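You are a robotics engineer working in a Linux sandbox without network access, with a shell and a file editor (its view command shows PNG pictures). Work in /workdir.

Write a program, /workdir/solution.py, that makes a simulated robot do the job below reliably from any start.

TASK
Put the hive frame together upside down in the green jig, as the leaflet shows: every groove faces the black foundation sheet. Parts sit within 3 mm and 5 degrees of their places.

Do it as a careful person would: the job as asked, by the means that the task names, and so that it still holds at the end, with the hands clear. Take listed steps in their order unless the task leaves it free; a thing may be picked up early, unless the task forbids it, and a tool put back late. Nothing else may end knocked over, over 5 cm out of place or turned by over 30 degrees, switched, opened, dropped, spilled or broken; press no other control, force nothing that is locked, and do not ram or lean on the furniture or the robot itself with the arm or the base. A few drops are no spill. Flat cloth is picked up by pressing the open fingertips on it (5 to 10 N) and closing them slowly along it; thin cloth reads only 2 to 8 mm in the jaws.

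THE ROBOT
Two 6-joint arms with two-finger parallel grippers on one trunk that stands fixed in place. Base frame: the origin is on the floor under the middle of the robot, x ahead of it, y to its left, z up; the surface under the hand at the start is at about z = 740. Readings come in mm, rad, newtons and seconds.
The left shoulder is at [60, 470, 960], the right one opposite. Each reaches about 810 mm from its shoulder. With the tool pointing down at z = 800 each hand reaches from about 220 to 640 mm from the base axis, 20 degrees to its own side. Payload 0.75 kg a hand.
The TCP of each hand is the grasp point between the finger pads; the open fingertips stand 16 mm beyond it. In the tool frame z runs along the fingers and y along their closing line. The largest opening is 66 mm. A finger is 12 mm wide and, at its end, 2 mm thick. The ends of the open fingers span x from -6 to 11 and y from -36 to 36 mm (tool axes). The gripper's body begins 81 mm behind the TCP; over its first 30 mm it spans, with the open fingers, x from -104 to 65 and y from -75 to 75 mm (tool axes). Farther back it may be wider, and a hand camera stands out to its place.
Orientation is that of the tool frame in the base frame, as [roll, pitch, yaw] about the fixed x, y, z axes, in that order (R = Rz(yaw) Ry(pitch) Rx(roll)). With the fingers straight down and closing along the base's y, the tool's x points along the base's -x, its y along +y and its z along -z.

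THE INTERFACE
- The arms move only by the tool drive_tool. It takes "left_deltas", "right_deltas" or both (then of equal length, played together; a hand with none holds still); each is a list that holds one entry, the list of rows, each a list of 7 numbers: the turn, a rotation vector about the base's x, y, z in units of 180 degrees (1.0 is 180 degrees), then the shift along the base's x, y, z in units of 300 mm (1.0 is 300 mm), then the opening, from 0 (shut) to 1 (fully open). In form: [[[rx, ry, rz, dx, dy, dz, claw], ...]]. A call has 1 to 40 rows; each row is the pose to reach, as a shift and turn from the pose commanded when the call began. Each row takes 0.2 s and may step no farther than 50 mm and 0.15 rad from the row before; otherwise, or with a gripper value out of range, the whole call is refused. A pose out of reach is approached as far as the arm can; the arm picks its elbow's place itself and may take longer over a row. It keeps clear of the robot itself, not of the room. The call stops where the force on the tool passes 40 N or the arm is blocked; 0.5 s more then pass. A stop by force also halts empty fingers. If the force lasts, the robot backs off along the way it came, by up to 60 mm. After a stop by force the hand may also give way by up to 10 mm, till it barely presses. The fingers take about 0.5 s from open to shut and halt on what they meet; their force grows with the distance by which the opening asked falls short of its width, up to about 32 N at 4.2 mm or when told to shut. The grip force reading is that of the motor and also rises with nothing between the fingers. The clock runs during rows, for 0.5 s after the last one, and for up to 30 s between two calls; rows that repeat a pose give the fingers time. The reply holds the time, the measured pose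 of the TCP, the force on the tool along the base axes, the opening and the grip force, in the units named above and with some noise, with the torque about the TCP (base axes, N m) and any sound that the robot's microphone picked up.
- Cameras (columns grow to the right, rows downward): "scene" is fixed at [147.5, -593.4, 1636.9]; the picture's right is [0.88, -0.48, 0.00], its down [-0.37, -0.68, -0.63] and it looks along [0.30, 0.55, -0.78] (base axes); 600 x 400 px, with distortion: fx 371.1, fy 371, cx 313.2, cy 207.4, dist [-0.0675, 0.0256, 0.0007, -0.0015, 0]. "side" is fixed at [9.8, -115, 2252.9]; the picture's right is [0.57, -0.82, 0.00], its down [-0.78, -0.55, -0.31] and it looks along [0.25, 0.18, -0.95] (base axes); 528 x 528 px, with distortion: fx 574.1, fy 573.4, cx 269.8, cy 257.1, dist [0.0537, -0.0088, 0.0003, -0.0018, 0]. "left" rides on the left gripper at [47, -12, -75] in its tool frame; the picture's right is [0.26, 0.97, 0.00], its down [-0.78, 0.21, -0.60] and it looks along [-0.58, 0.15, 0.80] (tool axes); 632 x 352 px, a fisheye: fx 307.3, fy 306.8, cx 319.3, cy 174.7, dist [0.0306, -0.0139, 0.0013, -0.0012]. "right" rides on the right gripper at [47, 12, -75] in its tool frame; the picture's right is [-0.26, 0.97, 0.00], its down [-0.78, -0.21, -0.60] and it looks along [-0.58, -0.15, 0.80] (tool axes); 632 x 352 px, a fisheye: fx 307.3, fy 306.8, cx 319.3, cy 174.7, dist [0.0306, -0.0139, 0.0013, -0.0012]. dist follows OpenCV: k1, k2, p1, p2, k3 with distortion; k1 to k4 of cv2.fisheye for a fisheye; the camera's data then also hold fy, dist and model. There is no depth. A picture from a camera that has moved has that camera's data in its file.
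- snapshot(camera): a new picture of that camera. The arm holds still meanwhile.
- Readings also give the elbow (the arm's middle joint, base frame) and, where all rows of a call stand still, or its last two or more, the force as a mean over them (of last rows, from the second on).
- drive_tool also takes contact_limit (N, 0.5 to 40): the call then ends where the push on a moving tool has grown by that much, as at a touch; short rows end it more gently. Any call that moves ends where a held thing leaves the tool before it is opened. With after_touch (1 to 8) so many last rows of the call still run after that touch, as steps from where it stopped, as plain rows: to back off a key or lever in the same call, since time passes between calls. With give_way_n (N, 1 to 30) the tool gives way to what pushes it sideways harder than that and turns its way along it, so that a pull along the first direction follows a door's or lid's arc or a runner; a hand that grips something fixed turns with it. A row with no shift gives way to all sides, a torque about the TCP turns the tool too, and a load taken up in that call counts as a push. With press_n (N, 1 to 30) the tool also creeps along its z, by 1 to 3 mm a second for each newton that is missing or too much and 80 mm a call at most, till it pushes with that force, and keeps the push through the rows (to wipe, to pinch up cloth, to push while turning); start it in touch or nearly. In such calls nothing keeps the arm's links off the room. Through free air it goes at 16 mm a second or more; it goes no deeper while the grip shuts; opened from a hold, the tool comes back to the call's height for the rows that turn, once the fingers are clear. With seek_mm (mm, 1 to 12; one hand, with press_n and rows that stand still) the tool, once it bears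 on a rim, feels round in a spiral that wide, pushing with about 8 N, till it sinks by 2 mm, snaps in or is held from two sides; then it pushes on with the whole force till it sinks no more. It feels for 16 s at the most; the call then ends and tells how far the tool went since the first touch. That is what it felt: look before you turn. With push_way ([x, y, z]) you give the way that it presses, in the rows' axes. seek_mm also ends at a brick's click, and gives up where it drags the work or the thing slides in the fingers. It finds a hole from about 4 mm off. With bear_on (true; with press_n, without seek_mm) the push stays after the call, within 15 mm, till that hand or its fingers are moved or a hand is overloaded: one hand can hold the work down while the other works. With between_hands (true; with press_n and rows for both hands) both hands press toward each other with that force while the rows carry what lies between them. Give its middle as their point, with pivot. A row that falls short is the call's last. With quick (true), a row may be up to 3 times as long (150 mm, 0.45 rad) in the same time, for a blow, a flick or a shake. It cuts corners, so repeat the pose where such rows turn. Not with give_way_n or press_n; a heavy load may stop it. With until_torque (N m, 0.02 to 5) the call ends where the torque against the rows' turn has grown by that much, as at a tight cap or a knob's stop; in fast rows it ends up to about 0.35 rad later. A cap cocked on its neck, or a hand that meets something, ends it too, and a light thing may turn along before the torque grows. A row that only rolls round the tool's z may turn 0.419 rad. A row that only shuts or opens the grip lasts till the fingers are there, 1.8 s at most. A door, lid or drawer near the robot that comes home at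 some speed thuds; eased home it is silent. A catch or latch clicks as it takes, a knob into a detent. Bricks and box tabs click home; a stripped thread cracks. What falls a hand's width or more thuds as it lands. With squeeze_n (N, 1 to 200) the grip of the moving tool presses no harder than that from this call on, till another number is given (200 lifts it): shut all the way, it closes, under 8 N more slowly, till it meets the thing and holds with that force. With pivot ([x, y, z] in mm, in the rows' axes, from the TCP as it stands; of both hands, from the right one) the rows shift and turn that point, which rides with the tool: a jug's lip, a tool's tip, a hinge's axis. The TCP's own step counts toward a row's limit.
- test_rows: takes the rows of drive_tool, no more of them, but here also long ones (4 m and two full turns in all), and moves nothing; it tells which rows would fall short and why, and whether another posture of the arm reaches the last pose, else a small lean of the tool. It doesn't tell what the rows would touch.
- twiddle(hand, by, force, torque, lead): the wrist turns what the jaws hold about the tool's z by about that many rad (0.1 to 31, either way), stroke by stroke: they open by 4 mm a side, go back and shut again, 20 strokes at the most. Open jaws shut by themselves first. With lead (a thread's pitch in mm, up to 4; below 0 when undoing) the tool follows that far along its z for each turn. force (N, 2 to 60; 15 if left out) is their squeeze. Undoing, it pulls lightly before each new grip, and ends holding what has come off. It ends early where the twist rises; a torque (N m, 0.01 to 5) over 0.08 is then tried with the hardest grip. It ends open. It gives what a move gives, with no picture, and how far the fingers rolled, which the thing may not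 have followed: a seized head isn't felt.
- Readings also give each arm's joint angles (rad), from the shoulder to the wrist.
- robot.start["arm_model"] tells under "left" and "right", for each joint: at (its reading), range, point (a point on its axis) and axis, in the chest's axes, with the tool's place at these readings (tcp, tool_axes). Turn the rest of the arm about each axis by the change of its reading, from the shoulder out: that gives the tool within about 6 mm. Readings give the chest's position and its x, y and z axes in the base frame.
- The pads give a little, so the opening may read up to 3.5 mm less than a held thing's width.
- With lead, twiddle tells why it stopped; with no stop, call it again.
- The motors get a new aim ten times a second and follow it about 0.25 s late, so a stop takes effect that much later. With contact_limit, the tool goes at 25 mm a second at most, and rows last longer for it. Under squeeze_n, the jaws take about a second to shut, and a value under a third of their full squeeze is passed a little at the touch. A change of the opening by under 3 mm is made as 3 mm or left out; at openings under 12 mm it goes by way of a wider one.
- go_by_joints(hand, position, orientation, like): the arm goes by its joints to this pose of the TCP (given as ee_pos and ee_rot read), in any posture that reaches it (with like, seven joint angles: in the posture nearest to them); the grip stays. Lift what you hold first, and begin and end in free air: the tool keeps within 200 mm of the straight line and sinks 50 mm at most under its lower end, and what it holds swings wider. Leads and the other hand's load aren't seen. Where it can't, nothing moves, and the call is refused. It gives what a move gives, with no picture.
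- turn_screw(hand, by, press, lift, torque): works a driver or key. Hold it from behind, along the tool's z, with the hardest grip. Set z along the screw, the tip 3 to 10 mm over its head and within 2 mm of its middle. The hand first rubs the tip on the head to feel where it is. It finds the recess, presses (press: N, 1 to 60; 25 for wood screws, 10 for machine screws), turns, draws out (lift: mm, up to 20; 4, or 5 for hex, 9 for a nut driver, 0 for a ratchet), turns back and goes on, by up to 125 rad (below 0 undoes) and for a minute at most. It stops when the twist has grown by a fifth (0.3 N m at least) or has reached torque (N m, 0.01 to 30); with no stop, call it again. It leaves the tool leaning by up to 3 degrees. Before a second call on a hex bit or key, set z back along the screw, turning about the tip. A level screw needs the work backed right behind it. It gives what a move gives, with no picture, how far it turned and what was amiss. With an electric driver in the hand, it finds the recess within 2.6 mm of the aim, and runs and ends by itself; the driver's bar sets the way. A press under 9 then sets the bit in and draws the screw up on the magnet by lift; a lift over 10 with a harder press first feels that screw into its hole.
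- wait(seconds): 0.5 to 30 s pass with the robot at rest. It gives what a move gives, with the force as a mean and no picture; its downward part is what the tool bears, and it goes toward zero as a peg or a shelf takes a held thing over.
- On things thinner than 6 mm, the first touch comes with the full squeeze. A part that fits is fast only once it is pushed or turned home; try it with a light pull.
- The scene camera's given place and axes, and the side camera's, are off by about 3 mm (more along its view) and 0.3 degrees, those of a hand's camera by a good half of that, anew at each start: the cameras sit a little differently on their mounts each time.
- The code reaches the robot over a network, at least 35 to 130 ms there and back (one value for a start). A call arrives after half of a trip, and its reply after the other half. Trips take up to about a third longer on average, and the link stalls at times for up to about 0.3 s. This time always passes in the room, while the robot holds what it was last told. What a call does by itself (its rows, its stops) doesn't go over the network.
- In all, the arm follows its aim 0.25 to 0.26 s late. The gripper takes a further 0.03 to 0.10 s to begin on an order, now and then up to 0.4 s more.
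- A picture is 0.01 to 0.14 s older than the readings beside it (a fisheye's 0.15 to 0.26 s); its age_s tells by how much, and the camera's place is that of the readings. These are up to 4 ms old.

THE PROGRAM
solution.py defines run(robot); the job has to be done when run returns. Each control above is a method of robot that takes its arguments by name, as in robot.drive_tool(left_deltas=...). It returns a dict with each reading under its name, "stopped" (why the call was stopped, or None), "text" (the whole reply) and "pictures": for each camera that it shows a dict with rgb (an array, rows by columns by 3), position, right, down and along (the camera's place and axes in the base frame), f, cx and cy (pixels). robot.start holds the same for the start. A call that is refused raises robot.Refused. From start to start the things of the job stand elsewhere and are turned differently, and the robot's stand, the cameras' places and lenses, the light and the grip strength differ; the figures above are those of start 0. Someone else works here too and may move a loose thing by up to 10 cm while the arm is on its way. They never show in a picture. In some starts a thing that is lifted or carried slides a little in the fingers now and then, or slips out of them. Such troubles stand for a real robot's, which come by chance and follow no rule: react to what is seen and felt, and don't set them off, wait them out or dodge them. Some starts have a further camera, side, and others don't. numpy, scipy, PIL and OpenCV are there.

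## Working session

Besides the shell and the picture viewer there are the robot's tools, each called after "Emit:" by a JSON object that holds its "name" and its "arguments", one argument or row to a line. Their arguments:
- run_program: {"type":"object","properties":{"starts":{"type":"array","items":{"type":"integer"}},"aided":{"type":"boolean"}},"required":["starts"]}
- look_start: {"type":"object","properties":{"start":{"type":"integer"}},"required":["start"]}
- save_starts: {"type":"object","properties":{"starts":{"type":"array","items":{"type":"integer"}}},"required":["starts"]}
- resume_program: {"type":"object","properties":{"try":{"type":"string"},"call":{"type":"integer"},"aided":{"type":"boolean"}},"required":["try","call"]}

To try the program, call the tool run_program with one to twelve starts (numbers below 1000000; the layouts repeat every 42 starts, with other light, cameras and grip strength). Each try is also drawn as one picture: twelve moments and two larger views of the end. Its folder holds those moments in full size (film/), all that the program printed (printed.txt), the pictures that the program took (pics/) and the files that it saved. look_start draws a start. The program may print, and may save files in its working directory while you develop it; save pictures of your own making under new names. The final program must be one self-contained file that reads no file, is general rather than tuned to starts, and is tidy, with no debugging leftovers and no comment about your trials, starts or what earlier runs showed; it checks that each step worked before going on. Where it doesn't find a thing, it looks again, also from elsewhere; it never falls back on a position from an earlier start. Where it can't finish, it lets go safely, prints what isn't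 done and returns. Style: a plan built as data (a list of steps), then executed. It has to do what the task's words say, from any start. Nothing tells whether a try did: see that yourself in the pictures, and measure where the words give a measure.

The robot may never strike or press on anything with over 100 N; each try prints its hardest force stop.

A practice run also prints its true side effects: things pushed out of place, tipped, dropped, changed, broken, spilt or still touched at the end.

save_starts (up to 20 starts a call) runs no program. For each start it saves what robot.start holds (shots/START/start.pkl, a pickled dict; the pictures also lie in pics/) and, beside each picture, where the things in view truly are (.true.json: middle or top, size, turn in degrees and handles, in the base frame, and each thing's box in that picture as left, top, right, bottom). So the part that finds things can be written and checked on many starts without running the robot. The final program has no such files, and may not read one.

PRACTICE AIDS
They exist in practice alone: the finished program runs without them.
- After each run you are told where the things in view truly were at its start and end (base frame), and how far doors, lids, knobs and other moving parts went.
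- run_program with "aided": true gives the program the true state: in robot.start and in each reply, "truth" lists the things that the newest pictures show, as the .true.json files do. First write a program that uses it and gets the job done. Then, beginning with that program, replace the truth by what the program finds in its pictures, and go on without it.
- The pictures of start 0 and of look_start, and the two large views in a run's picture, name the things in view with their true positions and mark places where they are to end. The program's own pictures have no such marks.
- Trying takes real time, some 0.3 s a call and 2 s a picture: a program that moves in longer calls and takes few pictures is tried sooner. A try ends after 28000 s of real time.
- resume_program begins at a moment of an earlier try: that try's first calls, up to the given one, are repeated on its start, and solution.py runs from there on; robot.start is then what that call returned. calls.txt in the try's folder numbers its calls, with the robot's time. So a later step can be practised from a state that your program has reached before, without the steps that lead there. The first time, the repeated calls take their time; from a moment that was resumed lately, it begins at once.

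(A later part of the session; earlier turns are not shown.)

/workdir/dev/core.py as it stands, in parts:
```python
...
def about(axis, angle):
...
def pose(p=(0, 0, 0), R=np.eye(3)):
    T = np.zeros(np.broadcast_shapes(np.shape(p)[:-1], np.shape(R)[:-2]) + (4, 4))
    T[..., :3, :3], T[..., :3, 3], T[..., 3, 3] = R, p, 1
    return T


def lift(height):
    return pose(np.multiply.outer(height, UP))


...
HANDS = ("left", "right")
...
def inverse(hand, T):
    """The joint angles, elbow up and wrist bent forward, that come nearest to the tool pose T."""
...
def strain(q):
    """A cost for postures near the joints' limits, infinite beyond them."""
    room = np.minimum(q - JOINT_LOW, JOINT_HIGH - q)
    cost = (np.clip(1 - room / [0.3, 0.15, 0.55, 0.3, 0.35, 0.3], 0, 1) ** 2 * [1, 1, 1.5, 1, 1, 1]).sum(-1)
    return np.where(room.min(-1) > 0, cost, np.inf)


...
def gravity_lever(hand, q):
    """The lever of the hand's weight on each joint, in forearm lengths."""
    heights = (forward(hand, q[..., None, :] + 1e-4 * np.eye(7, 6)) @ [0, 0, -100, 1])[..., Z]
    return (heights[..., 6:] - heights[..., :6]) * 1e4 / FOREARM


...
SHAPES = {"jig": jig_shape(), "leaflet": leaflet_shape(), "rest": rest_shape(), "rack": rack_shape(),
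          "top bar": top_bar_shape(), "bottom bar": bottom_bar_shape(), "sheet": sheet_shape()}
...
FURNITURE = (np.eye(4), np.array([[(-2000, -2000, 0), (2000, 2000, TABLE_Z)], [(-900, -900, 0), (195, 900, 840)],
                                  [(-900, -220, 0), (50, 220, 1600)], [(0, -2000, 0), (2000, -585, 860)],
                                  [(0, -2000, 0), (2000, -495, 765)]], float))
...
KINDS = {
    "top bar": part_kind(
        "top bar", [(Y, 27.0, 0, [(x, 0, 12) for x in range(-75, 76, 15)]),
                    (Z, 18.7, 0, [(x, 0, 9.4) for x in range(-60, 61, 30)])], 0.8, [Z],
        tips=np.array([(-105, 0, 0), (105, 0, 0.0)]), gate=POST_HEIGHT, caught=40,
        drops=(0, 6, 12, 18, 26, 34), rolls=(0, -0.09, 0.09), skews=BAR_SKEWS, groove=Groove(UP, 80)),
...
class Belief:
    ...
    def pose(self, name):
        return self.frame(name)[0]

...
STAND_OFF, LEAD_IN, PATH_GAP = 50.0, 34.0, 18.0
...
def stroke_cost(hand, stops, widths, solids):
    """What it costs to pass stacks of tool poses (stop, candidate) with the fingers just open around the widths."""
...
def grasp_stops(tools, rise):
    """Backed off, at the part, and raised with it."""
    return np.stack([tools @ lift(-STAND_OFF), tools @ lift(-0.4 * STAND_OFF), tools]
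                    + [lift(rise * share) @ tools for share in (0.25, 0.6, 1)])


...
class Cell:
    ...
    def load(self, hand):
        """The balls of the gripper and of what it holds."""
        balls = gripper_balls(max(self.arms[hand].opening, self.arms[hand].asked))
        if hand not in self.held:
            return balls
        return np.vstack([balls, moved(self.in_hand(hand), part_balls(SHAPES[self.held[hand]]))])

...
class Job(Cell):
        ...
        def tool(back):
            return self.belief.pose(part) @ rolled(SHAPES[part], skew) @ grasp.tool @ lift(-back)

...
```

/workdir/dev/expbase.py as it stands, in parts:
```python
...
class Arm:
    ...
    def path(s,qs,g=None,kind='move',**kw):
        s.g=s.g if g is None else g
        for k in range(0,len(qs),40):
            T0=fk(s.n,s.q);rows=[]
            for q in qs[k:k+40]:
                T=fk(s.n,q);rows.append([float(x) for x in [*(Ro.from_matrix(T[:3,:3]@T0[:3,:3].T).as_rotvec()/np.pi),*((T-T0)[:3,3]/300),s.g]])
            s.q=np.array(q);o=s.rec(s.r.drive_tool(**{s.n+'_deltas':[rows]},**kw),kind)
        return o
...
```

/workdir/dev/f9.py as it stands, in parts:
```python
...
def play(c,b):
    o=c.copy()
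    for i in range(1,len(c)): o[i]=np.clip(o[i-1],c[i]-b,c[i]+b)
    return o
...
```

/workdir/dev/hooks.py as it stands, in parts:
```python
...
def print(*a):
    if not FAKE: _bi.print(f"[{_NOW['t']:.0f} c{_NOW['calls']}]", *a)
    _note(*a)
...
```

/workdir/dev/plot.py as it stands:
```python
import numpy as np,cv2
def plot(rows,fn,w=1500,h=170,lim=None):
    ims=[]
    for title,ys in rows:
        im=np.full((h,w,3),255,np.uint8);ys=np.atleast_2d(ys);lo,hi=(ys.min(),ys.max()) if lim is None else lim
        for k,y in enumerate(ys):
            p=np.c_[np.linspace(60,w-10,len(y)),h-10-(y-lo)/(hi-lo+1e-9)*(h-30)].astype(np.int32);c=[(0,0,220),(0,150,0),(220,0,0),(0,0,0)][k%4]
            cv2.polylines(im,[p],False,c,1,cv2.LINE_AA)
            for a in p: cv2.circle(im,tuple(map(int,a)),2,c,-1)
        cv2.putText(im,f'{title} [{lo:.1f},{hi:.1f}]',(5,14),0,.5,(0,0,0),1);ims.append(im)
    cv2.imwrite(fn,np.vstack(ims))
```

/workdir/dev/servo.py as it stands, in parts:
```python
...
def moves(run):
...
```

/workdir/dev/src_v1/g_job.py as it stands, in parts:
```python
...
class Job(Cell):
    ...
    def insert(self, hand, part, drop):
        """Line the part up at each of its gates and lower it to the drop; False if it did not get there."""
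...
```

```bash
cd /workdir; cat > dev/land.py <<'E'
import sys; sys.path.insert(0,'/workdir/dev')
from core import *
np.set_printoptions(precision=2, suppress=True, linewidth=200)
kind=KINDS["top bar"]; G=kind.grasps
for jx,jy in [(590,30),(590,-20),(590,80),(590,130),(540,30)]:
    J=pose((jx,jy,754),about(Z,np.pi/2))
    solids=[FURNITURE,(J,SHAPES["jig"].boxes)]
    print("jig",jx,jy)
    for hand in HANDS:
        for drop in (0,12,18,26,34,42):
          for roll in (0,-0.09,0.09,-0.16,0.16):
            tools=lift(drop)@J@pose(R=about(X,roll))@G.tool
            stops=grasp_stops(tools,kind.gate+LEAD_IN-drop)
            c=stroke_cost(hand,stops,G.width,solids)
            if not np.isfinite(c).any(): continue
            k=(c+G.cost).argmin(); q=inverse(hand,stops[:,k])
            if c[k]+G.cost[k]<2.2 and (roll in (0,) or tools[k][0,2]>0):
              print("  ",hand,"drop",drop,"roll",roll,"n",np.isfinite(c).sum(),"c %.2f g %.2f"%(c[k],G.cost[k]),"p",G.tool[k][:3,3].round(0),"z",G.tool[k][:3,2].round(2),"x",G.tool[k][:3,0].round(1),"q3",q[:,2].min().round(2),"strain %.2f"%strain(q).max())
E
python dev/land.py
```

```text
jig 590 30
   left drop 12 roll -0.16 n 20 c 0.68 g 0.35 p [34. -0. 19.] z [-0.5   0.   -0.87] x [-0.9  0.   0.5] q3 0.65 strain 0.89
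   left drop 18 roll -0.09 n 7 c 1.56 g 0.35 p [35. -0. 18.] z [-0.64  0.   -0.77] x [-0.8  0.   0.6] q3 0.7 strain 0.98
   left drop 18 roll -0.16 n 30 c 0.53 g 0.20 p [20. -0. 18.] z [-0.64  0.   -0.77] x [-0.8  0.   0.6] q3 0.74 strain 0.74
   left drop 26 roll -0.09 n 23 c 0.75 g 0.35 p [35. -0. 18.] z [-0.64  0.   -0.77] x [-0.8  0.   0.6] q3 0.7 strain 0.82
   left drop 26 roll -0.16 n 46 c 0.35 g 0.20 p [31. -0. 14.] z [-0.64  0.   -0.77] x [-0.8  0.   0.6] q3 0.8 strain 0.37
   left drop 34 roll 0 n 11 c 1.22 g 0.60 p [50. -0. 18.] z [-0.64  0.   -0.77] x [-0.8  0.   0.6] q3 0.6 strain 1.43
   left drop 34 roll -0.09 n 40 c 0.67 g 0.20 p [21. -0. 17.] z [-0.77  0.   -0.64] x [-0.6  0.   0.8] q3 0.76 strain 0.92
   left drop 34 roll -0.16 n 66 c 0.21 g 0.20 p [31. -0. 14.] z [-0.64  0.   -0.77] x [-0.8  0.   0.6] q3 0.8 strain 0.28
   left drop 42 roll 0 n 32 c 0.50 g 0.60 p [51. -0. 17.] z [-0.77  0.   -0.64] x [-0.6  0.   0.8] q3 0.77 strain 0.65
   left drop 42 roll -0.09 n 60 c 0.36 g 0.20 p [32. -0. 13.] z [-0.77  0.   -0.64] x [-0.6  0.   0.8] q3 0.81 strain 0.51
   left drop 42 roll -0.16 n 89 c 0.10 g 0.20 p [32. -0. 13.] z [-0.77  0.   -0.64] x [-0.6  0.   0.8] q3 0.9 strain 0.14
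   right drop 42 roll -0.16 n 11 c 1.30 g 0.60 p [-51.  -0.  17.] z [ 0.77  0.   -0.64] x [0.6 0.  0.8] q3 0.69 strain 1.34
jig 590 -20
   left drop 42 roll -0.16 n 20 c 0.89 g 0.60 p [51. -0. 17.] z [-0.77  0.   -0.64] x [-0.6  0.   0.8] q3 0.75 strain 0.83
   right drop 12 roll -0.16 n 8 c 1.26 g 0.20 p [-20.  -0.  18.] z [ 0.64  0.   -0.77] x [0.8 0.  0.6] q3 0.68 strain 1.39
   right drop 18 roll -0.16 n 16 c 0.91 g 0.20 p [-20.  -0.  18.] z [ 0.64  0.   -0.77] x [0.8 0.  0.6] q3 0.68 strain 1.23
   right drop 26 roll -0.09 n 12 c 1.17 g 0.35 p [-35.  -0.  18.] z [ 0.64  0.   -0.77] x [0.8 0.  0.6] q3 0.64 strain 1.35
   right drop 26 roll -0.16 n 31 c 0.59 g 0.20 p [-31.  -0.  14.] z [ 0.64  0.   -0.77] x [0.8 0.  0.6] q3 0.75 strain 0.68
   right drop 34 roll -0.09 n 26 c 0.66 g 0.60 p [-50.  -0.  18.] z [ 0.64  0.   -0.77] x [0.8 0.  0.6] q3 0.73 strain 0.52
   right drop 34 roll -0.16 n 53 c 0.41 g 0.20 p [-31.  -0.  14.] z [ 0.64  0.   -0.77] x [0.8 0.  0.6] q3 0.75 strain 0.56
   right drop 42 roll 0 n 25 c 0.78 g 0.60 p [-51.  -0.  17.] z [ 0.77  0.   -0.64] x [0.6 0.  0.8] q3 0.72 strain 1.01
   right drop 42 roll -0.09 n 53 c 0.42 g 0.35 p [-36.  -0.  17.] z [ 0.77  0.   -0.64] x [0.6 0.  0.8] q3 0.79 strain 0.58
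   right drop 42 roll -0.16 n 72 c 0.22 g 0.20 p [-32.  -0.  13.] z [ 0.77  0.   -0.64] x [0.6 0.  0.8] q3 0.86 strain 0.31
jig 590 80
   left drop 0 roll -0.09 n 15 c 0.46 g 0.85 p [21. -0. 23.] z [-0.5   0.   -0.87] x [-0.9  0.   0.5] q3 0.74 strain 0.43
   left drop 0 roll -0.16 n 28 c 0.41 g 0.85 p [21. -0. 23.] z [-0.5   0.   -0.87] x [-0.9  0.   0.5] q3 0.87 strain 0.06
   left drop 12 roll 0 n 13 c 0.68 g 0.20 p [20. -0. 18.] z [-0.64  0.   -0.77] x [-0.8  0.   0.6] q3 0.72 strain 0.93
   left drop 12 roll -0.09 n 46 c 0.19 g 0.20 p [20. -0. 18.] z [-0.64  0.   -0.77] x [-0.8  0.   0.6] q3 0.88 strain 0.15
   left drop 12 roll -0.16 n 80 c 0.13 g 0.05 p [16. -0. 14.] z [-0.5   0.   -0.87] x [-0.9  0.   0.5] q3 0.84 strain 0.10
   left drop 18 roll 0 n 22 c 0.60 g 0.20 p [20. -0. 18.] z [-0.64  0.   -0.77] x [-0.8  0.   0.6] q3 0.72 strain 0.80
   left drop 18 roll -0.09 n 61 c 0.15 g 0.05 p [16. -0. 14.] z [-0.64  0.   -0.77] x [-0.8  0.   0.6] q3 0.86 strain 0.20
   left drop 18 roll -0.16 n 101 c 0.07 g 0.05 p [16. -0. 14.] z [-0.5   0.   -0.87] x [-0.9  0.   0.5] q3 0.84 strain 0.10
   left drop 26 roll 0 n 44 c 0.33 g 0.20 p [21. -0. 17.] z [-0.77  0.   -0.64] x [-0.6  0.   0.8] q3 0.85 strain 0.44
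   left drop 26 roll -0.09 n 88 c 0.09 g 0.05 p [16. -0. 14.] z [-0.64  0.   -0.77] x [-0.8  0.   0.6] q3 0.86 strain 0.13
   left drop 26 roll -0.16 n 124 c 0.00 g 0.05 p [16. -0. 14.] z [-0.64  0.   -0.77] x [-0.8  0.   0.6] q3 0.96 strain 0.00
   left drop 34 roll 0 n 68 c 0.32 g 0.05 p [17. -0. 13.] z [-0.77  0.   -0.64] x [-0.6  0.   0.8] q3 0.84 strain 0.47
   left drop 34 roll -0.09 n 111 c 0.04 g 0.05 p [17. -0. 13.] z [-0.77  0.   -0.64] x [-0.6  0.   0.8] q3 0.95 strain 0.06
   left drop 34 roll -0.16 n 152 c 0.00 g 0.05 p [16. -0. 14.] z [-0.64  0.   -0.77] x [-0.8  0.   0.6] q3 0.96 strain 0.00
   left drop 42 roll 0 n 96 c 0.09 g 0.20 p [32. -0. 13.] z [-0.77  0.   -0.64] x [-0.6  0.   0.8] q3 0.9 strain 0.14
   left drop 42 roll -0.09 n 140 c 0.01 g 0.05 p [17. -0. 13.] z [-0.77  0.   -0.64] x [-0.6  0.   0.8] q3 0.95 strain 0.02
   left drop 42 roll -0.16 n 172 c 0.00 g 0.05 p [17. -0. 13.] z [-0.77  0.   -0.64] x [-0.6  0.   0.8] q3 1.03 strain 0.00
jig 590 130
   left drop 0 roll 0 n 28 c 0.67 g 0.20 p [19. -0. 19.] z [-0.5   0.   -0.87] x [-0.9  0.   0.5] q3 0.79 strain 0.26
   left drop 0 roll -0.09 n 55 c 0.14 g 0.85 p [21. -0. 23.] z [-0.5   0.   -0.87] x [-0.9  0.   0.5] q3 0.96 strain 0.00
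   left drop 0 roll -0.16 n 77 c 0.38 g 0.80 p [ 4. -0. 24.] z [-0.34  0.   -0.94] x [-0.9  0.   0.3] q3 0.88 strain 0.06
   left drop 12 roll 0 n 73 c 0.02 g 0.20 p [20. -0. 18.] z [-0.64  0.   -0.77] x [-0.8  0.   0.6] q3 0.93 strain 0.04
   left drop 12 roll -0.09 n 132 c 0.01 g 0.05 p [16. -0. 14.] z [-0.5   0.   -0.87] x [-0.9  0.   0.5] q3 0.94 strain 0.01
   left drop 12 roll -0.16 n 186 c 0.06 g 0.05 p [16. -0. 14.] z [-0.5   0.   -0.87] x [-0.9  0.   0.5] q3 1.04 strain 0.00
   left drop 18 roll 0 n 92 c 0.03 g 0.05 p [16. -0. 14.] z [-0.64  0.   -0.77] x [-0.8  0.   0.6] q3 0.92 strain 0.05
   left drop 18 roll -0.09 n 155 c 0.01 g 0.05 p [16. -0. 14.] z [-0.5   0.   -0.87] x [-0.9  0.   0.5] q3 0.94 strain 0.01
   left drop 18 roll -0.16 n 212 c 0.00 g 0.05 p [16. -0. 14.] z [-0.5   0.   -0.87] x [-0.9  0.   0.5] q3 1.04 strain 0.00
   left drop 26 roll 0 n 125 c 0.02 g 0.05 p [16. -0. 14.] z [-0.64  0.   -0.77] x [-0.8  0.   0.6] q3 0.92 strain 0.02
   left drop 26 roll -0.09 n 187 c 0.04 g 0.00 p [ 1. -0. 14.] z [-0.5   0.   -0.87] x [ 0.9  0.  -0.5] q3 0.89 strain 0.05
   left drop 26 roll -0.16 n 236 c 0.00 g 0.00 p [ 1. -0. 14.] z [-0.5   0.   -0.87] x [-0.9  0.   0.5] q3 0.99 strain 0.00
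   left drop 34 roll 0 n 152 c 0.00 g 0.05 p [17. -0. 13.] z [-0.77  0.   -0.64] x [-0.6  0.   0.8] q3 1.0 strain 0.01
   left drop 34 roll -0.09 n 210 c 0.04 g 0.00 p [ 1. -0. 14.] z [-0.5   0.   -0.87] x [ 0.9  0.  -0.5] q3 0.89 strain 0.05
   left drop 34 roll -0.16 n 261 c 0.00 g 0.00 p [ 1. -0. 14.] z [-0.5   0.   -0.87] x [-0.9  0.   0.5] q3 0.99 strain 0.00
   left drop 42 roll 0 n 179 c 0.00 g 0.05 p [17. -0. 13.] z [-0.77  0.   -0.64] x [-0.6  0.   0.8] q3 1.0 strain 0.00
   left drop 42 roll -0.09 n 236 c 0.04 g 0.00 p [ 1. -0. 14.] z [-0.5   0.   -0.87] x [ 0.9  0.  -0.5] q3 0.89 strain 0.05
   left drop 42 roll -0.16 n 282 c 0.00 g 0.00 p [ 1. -0. 14.] z [-0.5   0.   -0.87] x [-0.9  0.   0.5] q3 0.99 strain 0.00
jig 540 30
   left drop 0 roll 0 n 13 c 0.78 g 0.20 p [19. -0. 19.] z [-0.5   0.   -0.87] x [-0.9  0.   0.5] q3 0.76 strain 0.42
   left drop 0 roll -0.09 n 29 c 0.15 g 0.85 p [21. -0. 23.] z [-0.5   0.   -0.87] x [-0.9  0.   0.5] q3 0.92 strain 0.02
   left drop 0 roll -0.16 n 40 c 0.37 g 0.85 p [21. -0. 23.] z [-0.5   0.   -0.87] x [-0.9  0.   0.5] q3 1.02 strain 0.00
   left drop 12 roll 0 n 43 c 0.01 g 0.20 p [20. -0. 18.] z [-0.64  0.   -0.77] x [-0.8  0.   0.6] q3 0.94 strain 0.02
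   left drop 12 roll -0.09 n 80 c 0.03 g 0.05 p [16. -0. 14.] z [-0.5   0.   -0.87] x [-0.9  0.   0.5] q3 0.89 strain 0.04
   left drop 12 roll -0.16 n 110 c 0.06 g 0.05 p [16. -0. 14.] z [-0.5   0.   -0.87] x [-0.9  0.   0.5] q3 0.99 strain 0.00
   left drop 18 roll 0 n 56 c 0.02 g 0.05 p [16. -0. 14.] z [-0.64  0.   -0.77] x [-0.8  0.   0.6] q3 0.93 strain 0.03
   left drop 18 roll -0.09 n 102 c 0.02 g 0.05 p [16. -0. 14.] z [-0.64  0.   -0.77] x [-0.8  0.   0.6] q3 1.04 strain 0.00
   left drop 18 roll -0.16 n 136 c 0.00 g 0.05 p [16. -0. 14.] z [-0.5   0.   -0.87] x [-0.9  0.   0.5] q3 0.99 strain 0.00
   left drop 26 roll 0 n 89 c 0.01 g 0.05 p [16. -0. 14.] z [-0.64  0.   -0.77] x [-0.8  0.   0.6] q3 0.93 strain 0.02
   left drop 26 roll -0.09 n 129 c 0.00 g 0.05 p [16. -0. 14.] z [-0.64  0.   -0.77] x [-0.8  0.   0.6] q3 1.04 strain 0.00
   left drop 26 roll -0.16 n 159 c 0.02 g 0.00 p [ 1. -0. 14.] z [-0.5   0.   -0.87] x [-0.9  0.   0.5] q3 0.91 strain 0.03
   left drop 34 roll 0 n 115 c 0.00 g 0.05 p [17. -0. 13.] z [-0.77  0.   -0.64] x [-0.6  0.   0.8] q3 1.05 strain 0.00
   left drop 34 roll -0.09 n 153 c 0.00 g 0.05 p [16. -0. 14.] z [-0.64  0.   -0.77] x [-0.8  0.   0.6] q3 1.04 strain 0.00
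   left drop 34 roll -0.16 n 186 c 0.02 g 0.00 p [ 1. -0. 14.] z [-0.5   0.   -0.87] x [-0.9  0.   0.5] q3 0.91 strain 0.03
   left drop 42 roll 0 n 143 c 0.00 g 0.05 p [17. -0. 13.] z [-0.77  0.   -0.64] x [-0.6  0.   0.8] q3 1.05 strain 0.00
   left drop 42 roll -0.09 n 179 c 0.00 g 0.05 p [16. -0. 14.] z [-0.64  0.   -0.77] x [-0.8  0.   0.6] q3 1.04 strain 0.00
   left drop 42 roll -0.16 n 206 c 0.02 g 0.00 p [ 1. -0. 14.] z [-0.5   0.   -0.87] x [-0.9  0.   0.5] q3 0.91 strain 0.03
   right drop 0 roll -0.16 n 5 c 1.00 g 1.00 p [-36.  -0.  23.] z [ 0.5   0.   -0.87] x [0.9 0.  0.5] q3 0.75 strain 0.40
   right drop 12 roll -0.09 n 9 c 0.78 g 0.20 p [-20.  -0.  18.] z [ 0.64  0.   -0.77] x [0.8 0.  0.6] q3 0.72 strain 0.96
   right drop 12 roll -0.16 n 22 c 0.32 g 0.35 p [-34.  -0.  19.] z [ 0.5   0.   -0.87] x [0.9 0.  0.5] q3 0.73 strain 0.42
   right drop 18 roll -0.09 n 18 c 0.60 g 0.20 p [-20.  -0.  18.] z [ 0.64  0.   -0.77] x [0.8 0.  0.6] q3 0.72 strain 0.83
   right drop 18 roll -0.16 n 35 c 0.18 g 0.20 p [-20.  -0.  18.] z [ 0.64  0.   -0.77] x [0.8 0.  0.6] q3 0.83 strain 0.27
   right drop 26 roll 0 n 18 c 0.74 g 0.20 p [-21.  -0.  17.] z [ 0.77  0.   -0.64] x [0.6 0.  0.8] q3 0.77 strain 1.00
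   right drop 26 roll -0.09 n 34 c 0.38 g 0.20 p [-31.  -0.  14.] z [ 0.64  0.   -0.77] x [0.8 0.  0.6] q3 0.8 strain 0.35
   right drop 26 roll -0.16 n 49 c 0.26 g 0.05 p [-16.  -0.  14.] z [ 0.64  0.   -0.77] x [0.8 0.  0.6] q3 0.81 strain 0.36
   right drop 34 roll 0 n 37 c 0.39 g 0.35 p [-36.  -0.  17.] z [ 0.77  0.   -0.64] x [0.6 0.  0.8] q3 0.86 strain 0.30
   right drop 34 roll -0.09 n 54 c 0.26 g 0.05 p [-17.  -0.  13.] z [ 0.77  0.   -0.64] x [0.6 0.  0.8] q3 0.86 strain 0.39
   right drop 34 roll -0.16 n 73 c 0.07 g 0.05 p [-17.  -0.  13.] z [ 0.77  0.   -0.64] x [0.6 0.  0.8] q3 0.93 strain 0.11
   right drop 42 roll 0 n 61 c 0.25 g 0.20 p [-32.  -0.  13.] z [ 0.77  0.   -0.64] x [0.6 0.  0.8] q3 0.84 strain 0.36
   right drop 42 roll -0.09 n 78 c 0.03 g 0.20 p [-32.  -0.  13.] z [ 0.77  0.   -0.64] x [0.6 0.  0.8] q3 0.94 strain 0.04
   right drop 42 roll -0.16 n 92 c 0.04 g 0.05 p [-17.  -0.  13.] z [ 0.77  0.   -0.64] x [0.6 0.  0.8] q3 0.94 strain 0.06
```

```bash
cd /workdir; cat dev/servo.py; python dev/servo.py 24_61 96 108
```

```text
import sys,pickle,glob;sys.path.insert(0,'/workdir/dev')
from core import *
np.set_printoptions(precision=1,suppress=True,linewidth=220)
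def rundir(run):
    a,_,b=str(run).partition('_');return sorted(glob.glob(f'/workdir/runs/{int(a):03d}_start{b or "*"}'))[0]
def moves(run):
    M=pickle.load(open(rundir(run)+'/mov.pkl','rb'));cmd={};out=[]
    for m in M:
        if m['name']=='go_by_joints':
            a=m['args'];h=a['hand'];cmd[h]=pose(a['position'],Rotation.from_euler('xyz',a['orientation']).as_matrix());Ts=cmd[h][None]
        elif m['name']=='drive_tool':
            h='left' if 'left_deltas' in m['args'] else 'right';r=np.array(m['args'][h+'_deltas'][0])
            Ts=pose(cmd[h][:3,3]+r[:,3:6]*300,Rotation.from_rotvec(r[:,:3]*np.pi).as_matrix()@cmd[h][:3,:3]);cmd[h]=Ts[-1]
        else: continue
        out.append(dict(call=m['call'],h=h,T=Ts,c=inverse(h,Ts),q=inverse(h,tool_reading(m['read'],h)),R=tool_reading(m['read'],h),read=m['read'],qr=np.delete(m['read'][h+'_joint angles'],2)))
    return out
if __name__=='__main__':
    last={}
    for m in moves(sys.argv[1]):
        h=m['h']
        if h in last and int(sys.argv[2])<=m['call']<=int(sys.argv[3]):
            l=last[h]
            print(m['call'],h[0],len(m['c']),'dc',(m['c'][-1]-l['c'][-1])*1e3,'dq',(m['q']-l['q'])*1e3,'q-c',(m['q']-m['c'][-1])*1e3,'dp',(m['R']-l['R'])[:3,3],'F',np.round(m['read'][h+'_wrist_force']))
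        last[h]=m
    print(last['right']['q'])
97 r 6 dc [ 10.4   6.9  -3.2 -18.4   3.6  21.3] dq [ 2.9  8.2  3.4 -9.5  0.3 12.4] q-c [-3.9 20.7  1.1 -0.7  8.2 -3.8] dp [-2.1 -0.4 -7.7] F [9. 4. 1.]
98 r 6 dc [ -0.1  14.2   3.5   8.5  -9.5 -12.7] dq [ 1.7  4.6  9.4  0.5 -8.1 -0.6] q-c [-2.2 11.1  7.  -8.7  9.6  8.3] dp [-1.3  0.  -6.1] F [-11.  -7.   2.]
99 r 7 dc [ -4.5  12.8 -16.    3.5  -6.8  -6.8] dq [ -0.4   9.3  -7.8   2.5 -15.4 -11.7] q-c [ 2.   7.6 15.2 -9.6  1.   3.3] dp [ 3.5  0.9 -2.2] F [-14.  -8.   2.]
100 r 7 dc [  2.8  -3.1  26.8   5.  -10.4  -9.3] dq [  0.1   4.2  30.6   9.6 -15.9 -17.1] q-c [-0.7 14.9 19.  -5.  -4.5 -4.4] dp [ -3.6  -1.8 -12.5] F [-12.  -7.  -1.]
103 r 7 dc [ -0.5  22.6 -17.1   6.8 -10.6 -10.3] dq [  0.1  25.3 -32.5   4.   -3.6  -5.2] q-c [-0.2 17.6  3.7 -7.7  2.4  0.7] dp [ 3.9  2.6 -4.1] F [7. 4. 0.]
104 r 7 dc [  2.1 -25.2  30.6   7.2 -13.5 -13.2] dq [ -0.1  -2.6  36.2  12.4 -18.5 -18.8] q-c [-2.4 40.1  9.2 -2.5 -2.6 -4.9] dp [-3.6 -1.9 -9.6] F [24. 13. -6.]
105 r 6 dc [  0.1  40.5 -15.8   5.4  -9.5  -9.8] dq [  0.6   9.4 -15.9  -0.3  -4.3  -4.8] q-c [-2.   9.1  9.2 -8.2  2.6  0.1] dp [ 2.6  1.5 -0.2] F [4. 2. 3.]
106 r 8 dc [-1.6 -7.7 23.9  4.3 -7.4 -7.7] dq [ -3.    3.9  25.7   9.4 -15.2 -19.9] q-c [ -3.3  20.7  11.   -3.1  -5.2 -12.2] dp [ -1.8  -3.3 -10.5] F [14.  7. -2.]
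107 r 7 dc [  3.8  24.2 -18.2   5.3 -10.1  -4.7] dq [  4.   15.5 -22.3   2.1  -0.6   7.5] q-c [-3.1 12.   6.9 -6.2  4.3  0. ] dp [ 0.9  3.8 -1.8] F [-16.  -9.   3.]
108 r 7 dc [ -4.7  -3.1  20.6   4.6  -6.9 -12.4] dq [ -5.2   2.9  28.3   5.4 -20.9 -24.3] q-c [ -3.6  17.9  14.5  -5.5  -9.8 -11.8] dp [ -0.2  -5.2 -10.9] F [15.  7. -2.]
[ 0.4 -0.2  1.6 -0.   1.4  0. ]
```

```bash
cd /workdir; cat > dev/play.py <<'E'
import sys; sys.path.insert(0,'/workdir/dev')
from servo import *
def data(run):
    last={};rows={h:[] for h in HANDS}
    for m in moves(run):
        h=m['h']
        if h in last and not m['read']['stopped']:
            l=last[h]; c=np.vstack([l['c'][-1],m['c']])
            d=c[-1]-c[max(0,len(c)-5)]
            dq=m['q']-l['q']
            rows[h].append(np.array([m['q']-c[-1],d,dq,gravity_lever(h,m['q']),m['q'],np.full(6,len(m['c'])),np.full(6,m['call'])]))
        last[h]=m
    return {h:np.array(r) for h,r in rows.items()}
if __name__=='__main__':
    D={}
    for run in [f"23_{n}" for n in range(46,58)]+[f"24_{n}" for n in range(58,70)]:
        D[run]=d=data(run)
        for h in HANDS:
            out=[]
            for j in range(6):
                e,dd,dq,lev=(d[h][:,k,j] for k in range(4)); n=d[h][:,5,j]
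                ok=(np.abs(dq)>0.004)&(np.sign(dd)==np.sign(dq))&(n<=9)
                A=np.column_stack([-np.sign(dq),lev if j not in (0,5) else np.ones(len(e))])[ok]
                w=np.ones(ok.sum())
                for _ in range(5):
                    x=np.linalg.lstsq(A*w[:,None],e[ok]*w,rcond=None)[0]; r=e[ok]-A@x; w=1/np.sqrt(1+(r/0.004)**2)
                out.append("%5.1f %5.1f ±%3.1f"%(x[0]*1e3,x[1]*1e3,1.48e3*np.median(np.abs(r))))
            print(run,h[0]," | ".join(out))
    pickle.dump(D,open('/tmp/play.pkl','wb'))
E
python dev/play.py
```

```text
23_46 l   2.9  -0.3 ±1.1 |  13.9  11.8 ±3.4 |   5.3   7.8 ±4.8 |   2.7  27.1 ±2.3 |   0.7   6.8 ±3.1 |   3.1  -1.8 ±3.6
23_46 r   1.9  -0.2 ±1.3 |  16.0  11.5 ±3.7 |   6.4  10.5 ±6.7 |   2.7  21.6 ±3.9 |   1.1   7.9 ±4.6 |   2.2  -1.2 ±6.0
23_47 l   2.2   0.2 ±1.8 |  13.2  10.2 ±3.2 |   5.7  11.7 ±4.9 |   3.0  24.2 ±3.4 |   1.5   1.6 ±2.8 |  -0.9  -1.7 ±4.7
23_47 r   1.7  -0.4 ±1.1 |  14.6  12.4 ±3.4 |   5.8   6.3 ±3.5 |   2.6  27.3 ±3.2 |   1.9   9.7 ±3.9 |   2.8  -0.5 ±5.3
23_48 l   3.5  -0.4 ±2.4 |  13.1  12.3 ±3.3 |   7.7   7.9 ±4.0 |   2.2  24.1 ±3.5 |   3.2  17.5 ±2.9 |   0.5   1.1 ±3.4
23_48 r   2.9   0.5 ±1.9 |  14.2  11.9 ±3.0 |   5.3  11.2 ±4.3 |   1.5  16.9 ±2.8 |   0.9   1.0 ±3.7 |   1.5  -1.1 ±5.7
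23_49 l   3.0  -0.4 ±1.1 |  14.7  12.1 ±2.4 |   7.6  10.8 ±4.5 |   1.5  25.5 ±3.3 |   3.0  12.8 ±4.3 |   2.2  -2.0 ±3.7
23_49 r   1.6  -0.5 ±1.6 |  14.5  12.1 ±2.3 |   5.0   7.6 ±3.9 |   2.8  17.2 ±2.6 |   2.8  10.0 ±2.7 |   4.6  -2.1 ±4.3
23_50 l   1.4  -1.0 ±1.3 |  12.7  12.4 ±3.3 |   6.0   6.5 ±3.3 |   3.5  21.1 ±3.4 |   3.3   3.0 ±2.8 |   2.0   0.4 ±3.5
23_50 r   3.1  -0.4 ±1.8 |  14.9  13.3 ±3.6 |   5.1   6.5 ±4.7 |   3.0  21.5 ±3.6 |   2.3   1.6 ±3.3 |   3.2  -0.1 ±5.1
23_51 l   1.7  -2.1 ±0.9 |  11.9  10.5 ±3.4 |   6.0   8.5 ±4.8 |   2.3  24.8 ±2.8 |   3.2  -5.0 ±2.4 |   1.7  -1.0 ±2.7
23_51 r   2.2   0.2 ±0.9 |  17.0  12.6 ±3.3 |   6.9   8.6 ±5.6 |  -0.2  40.9 ±3.5 |   2.4   6.7 ±3.3 |   1.5   0.5 ±4.5
23_52 l   1.3  -1.7 ±1.6 |  15.1  12.1 ±2.2 |   7.0   9.6 ±4.3 |   1.4  12.4 ±3.3 |   2.6  14.4 ±2.8 |  -0.4  -0.4 ±3.8
23_52 r   2.6   0.2 ±1.3 |  15.4  12.2 ±2.4 |   5.8   9.3 ±3.9 |   2.4  25.8 ±2.9 |   0.4   2.7 ±3.0 |   0.5  -0.3 ±3.2
23_53 l   3.2   0.8 ±1.3 |  15.5  13.0 ±2.3 |   6.7   7.0 ±4.8 |   1.7  28.6 ±3.0 |   2.8  10.4 ±3.9 |   1.3  -0.0 ±3.7
23_53 r   0.8  -1.3 ±0.9 |  14.7  12.5 ±2.2 |   7.0   7.8 ±2.2 |   5.7  18.8 ±3.8 |   2.4  15.7 ±2.2 |   5.0  -1.0 ±3.2
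23_54 l   2.3   0.5 ±1.5 |  13.5  11.6 ±2.8 |   6.8  11.0 ±4.6 |   2.3  39.0 ±2.0 |   3.2  16.4 ±4.5 |   1.9   0.1 ±3.9
23_54 r   1.8  -0.2 ±1.2 |  17.6  13.1 ±2.5 |   4.8   7.7 ±4.4 |   2.7  16.9 ±3.1 |   1.1   3.4 ±3.2 |   2.4  -1.3 ±5.1
23_55 l   2.1   0.3 ±0.8 |  14.8  11.8 ±2.3 |   6.0   8.7 ±3.7 |   1.3  21.0 ±4.4 |   1.1  11.4 ±3.4 |  -2.0   0.8 ±5.5
23_55 r   2.6  -0.3 ±1.4 |  17.1  13.6 ±2.7 |   4.1   7.7 ±4.2 |   1.6  27.5 ±3.4 |  -0.5   4.0 ±4.7 |   2.3  -0.9 ±4.2
23_56 l   2.5  -0.4 ±1.7 |  13.8  12.0 ±3.2 |   5.6   9.8 ±3.8 |   1.4  28.3 ±3.6 |   1.9  15.3 ±4.5 |   1.1  -0.4 ±3.0
23_56 r   2.0  -0.5 ±1.2 |  14.5  12.0 ±3.1 |   5.9  11.4 ±3.8 |   2.4   8.8 ±4.4 |   1.7   9.0 ±2.2 |   0.2  -1.4 ±5.4
23_57 l   2.5  -1.1 ±1.1 |  13.6  11.9 ±2.1 |   4.6   8.1 ±2.8 |   1.8  21.6 ±4.1 |   3.7  -1.9 ±3.3 |   0.2   0.9 ±4.8
23_57 r   1.9  -0.9 ±0.9 |  15.7  13.1 ±2.8 |   5.9   5.9 ±3.5 |   3.0  24.3 ±3.7 |   2.6   3.2 ±2.1 |   2.2   1.7 ±4.3
24_58 l   1.7   0.0 ±1.2 |  16.6  13.1 ±2.9 |   5.0   8.4 ±4.1 |   0.7  31.4 ±2.8 |   1.8  -3.4 ±3.8 |   2.9   0.3 ±4.0
24_58 r   2.5  -0.4 ±1.8 |  14.0  11.2 ±2.3 |   5.8   9.4 ±3.3 |   2.2  24.2 ±2.9 |   2.5   9.5 ±3.5 |   2.4   1.0 ±4.1
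24_59 l   2.7  -0.2 ±1.6 |  15.0  12.7 ±2.8 |   7.4   8.8 ±4.1 |   0.5  15.0 ±2.2 |   2.6   9.1 ±3.2 |   0.1   1.1 ±4.1
24_59 r   1.7  -0.2 ±1.0 |  15.2  12.5 ±3.4 |   4.2   7.7 ±4.3 |   2.7  24.0 ±5.6 |   2.2   5.1 ±3.4 |   0.7  -0.8 ±4.9
24_60 l   2.2  -0.3 ±1.2 |  14.9  12.7 ±3.2 |   5.6   8.0 ±3.0 |   1.7  18.9 ±2.7 |   3.2   1.9 ±2.5 |   1.2  -0.8 ±4.0
24_60 r   2.5  -0.3 ±1.2 |  14.6  11.5 ±2.7 |   7.3   8.0 ±3.4 |   3.6  22.1 ±3.0 |   4.0   8.3 ±2.6 |   1.3  -0.6 ±4.2
24_61 l   3.3   0.7 ±1.1 |  13.9  11.8 ±3.5 |   4.0   9.3 ±4.7 |   2.9  22.5 ±4.1 |   2.3   1.4 ±3.0 |   0.0   0.4 ±4.8
24_61 r   3.2   0.2 ±1.8 |  15.1  13.0 ±3.4 |   3.4   8.7 ±4.9 |   0.1  23.5 ±4.1 |   1.4  -4.9 ±3.5 |  -0.9  -0.4 ±4.6
24_62 l   1.9  -0.7 ±1.8 |  15.6  11.9 ±2.5 |   5.1   9.0 ±3.2 |   1.4  19.3 ±4.3 |   1.6  -6.7 ±4.4 |   0.9   0.4 ±4.7
24_62 r   2.9   0.2 ±1.4 |  16.5  12.7 ±2.4 |   4.7   9.9 ±3.9 |   0.9  28.1 ±4.2 |   0.9  -0.9 ±3.5 |   0.5  -0.6 ±3.7
24_63 l   2.3  -1.0 ±1.2 |  12.3  12.1 ±2.4 |   5.4   8.4 ±3.1 |   3.2  11.3 ±4.5 |   3.6  13.5 ±3.5 |   0.1   0.7 ±3.5
24_63 r   2.1  -0.7 ±0.9 |  17.6  13.0 ±1.7 |   5.2   8.6 ±3.7 |   2.8  22.1 ±4.1 |   1.9   7.0 ±2.5 |   1.3  -0.9 ±4.1
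24_64 l   3.1   0.4 ±1.3 |  15.6  11.6 ±3.3 |   6.2  11.9 ±3.2 |   3.9  15.5 ±2.9 |   1.6  -4.4 ±3.1 |   0.5  -0.4 ±3.5
24_64 r   2.8   0.1 ±1.2 |  14.6  12.7 ±2.8 |   3.8   8.6 ±3.6 |   2.9  16.2 ±2.7 |   1.6   5.9 ±3.7 |   2.1  -0.1 ±4.3
24_65 l   1.7  -0.8 ±1.3 |  14.1  11.5 ±3.1 |   7.4  10.2 ±3.0 |   1.6  25.7 ±3.1 |   2.3   8.5 ±3.4 |   0.7  -0.3 ±4.6
24_65 r   1.6  -0.5 ±1.2 |  15.1  11.6 ±3.2 |   4.0  10.6 ±4.5 |   1.5  12.8 ±2.4 |   0.5   2.2 ±3.7 |   0.0  -1.3 ±4.1
24_66 l   2.8  -0.4 ±1.4 |  11.8  11.7 ±3.0 |   6.1   7.7 ±5.2 |   0.6  18.8 ±3.8 |   1.4   0.5 ±4.5 |   0.2   2.1 ±4.0
24_66 r   2.8  -0.2 ±1.3 |  13.3  12.3 ±2.6 |   7.7   5.7 ±3.9 |   3.8  21.4 ±7.4 |   2.6  22.1 ±4.1 |   0.9   2.8 ±8.0
24_67 l   1.7  -1.3 ±1.3 |  13.8  12.2 ±2.6 |   6.6   7.9 ±4.4 |   4.1  18.4 ±4.4 |   4.0  17.3 ±2.6 |   1.9   0.0 ±5.5
24_67 r   2.2  -0.9 ±1.6 |  15.2  12.0 ±3.3 |   5.0  11.3 ±4.9 |   2.4  27.8 ±3.4 |   0.2  -4.8 ±3.4 |   1.4  -2.3 ±3.7
24_68 l   2.7   1.0 ±1.2 |  14.5  12.7 ±2.3 |   7.0   5.9 ±3.1 |   2.2  19.5 ±2.5 |   4.7  17.5 ±4.1 |   2.2   1.0 ±3.7
24_68 r   2.0  -1.3 ±1.6 |  15.6  12.7 ±2.9 |   4.2   8.4 ±3.9 |   2.1  28.9 ±4.1 |   3.0   5.6 ±3.7 |   0.2   0.5 ±3.3
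24_69 l   1.8  -0.1 ±1.2 |  13.7  11.4 ±3.2 |   8.0   9.4 ±3.8 |   3.6  17.5 ±5.0 |   1.7  23.9 ±3.0 |   1.9   1.2 ±4.9
24_69 r   3.4  -1.5 ±0.7 |  14.5  11.8 ±3.7 |   4.8   9.8 ±4.8 |   1.7  15.3 ±3.2 |   2.1   3.6 ±2.7 |  -2.1  -0.1 ±3.4
```

```bash
cd /workdir; cat > dev/play2.py <<'E'
import sys,pickle; sys.path.insert(0,'/workdir/dev')
import numpy as np
from plot import *
D=pickle.load(open('/tmp/play.pkl','rb'))
import cv2
runs=[('24_61','right'),('24_61','left'),('23_46','right'),('24_69','left')]
W=420
img=np.full((4*260,4*W,3),255,np.uint8)
for r,(run,h) in enumerate(runs):
    d=D[run][h]
    for c,(j,xk,lo,hi) in enumerate([(2,4,0.5,2.5),(2,2,-0.06,0.06),(1,4,-1,1.2),(1,2,-0.06,0.06)]):
        e,dd,dq,lev,q=(d[:,k,j] for k in range(5)); n=d[:,5,j]
        e=e-[0,0.012,0.009][j]*lev
        x=d[:,xk,j]
        cv2.line(img,(c*W,r*260+130),(c*W+W,r*260+130),(200,200,200))
        for i in range(len(e)):
            if n[i]<=9 and lo<x[i]<hi:
                cv2.circle(img,(int(c*W+(x[i]-lo)/(hi-lo)*W),int(r*260+130-e[i]*5000)),2,(0,0,255) if dq[i]>0.004 else (255,0,0) if dq[i]<-0.004 else (0,160,0),-1)
        cv2.putText(img,f"{run} {h} j{j+1} vs {'q' if xk==4 else 'dq'}",(c*W+5,r*260+15),0,0.45,(0,0,0))
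        cv2.rectangle(img,(c*W,r*260),(c*W+W,r*260+260),(0,0,0))
cv2.imwrite('/workdir/view/play.png',img)
E
python dev/play2.py
```

```text
(no output)
```

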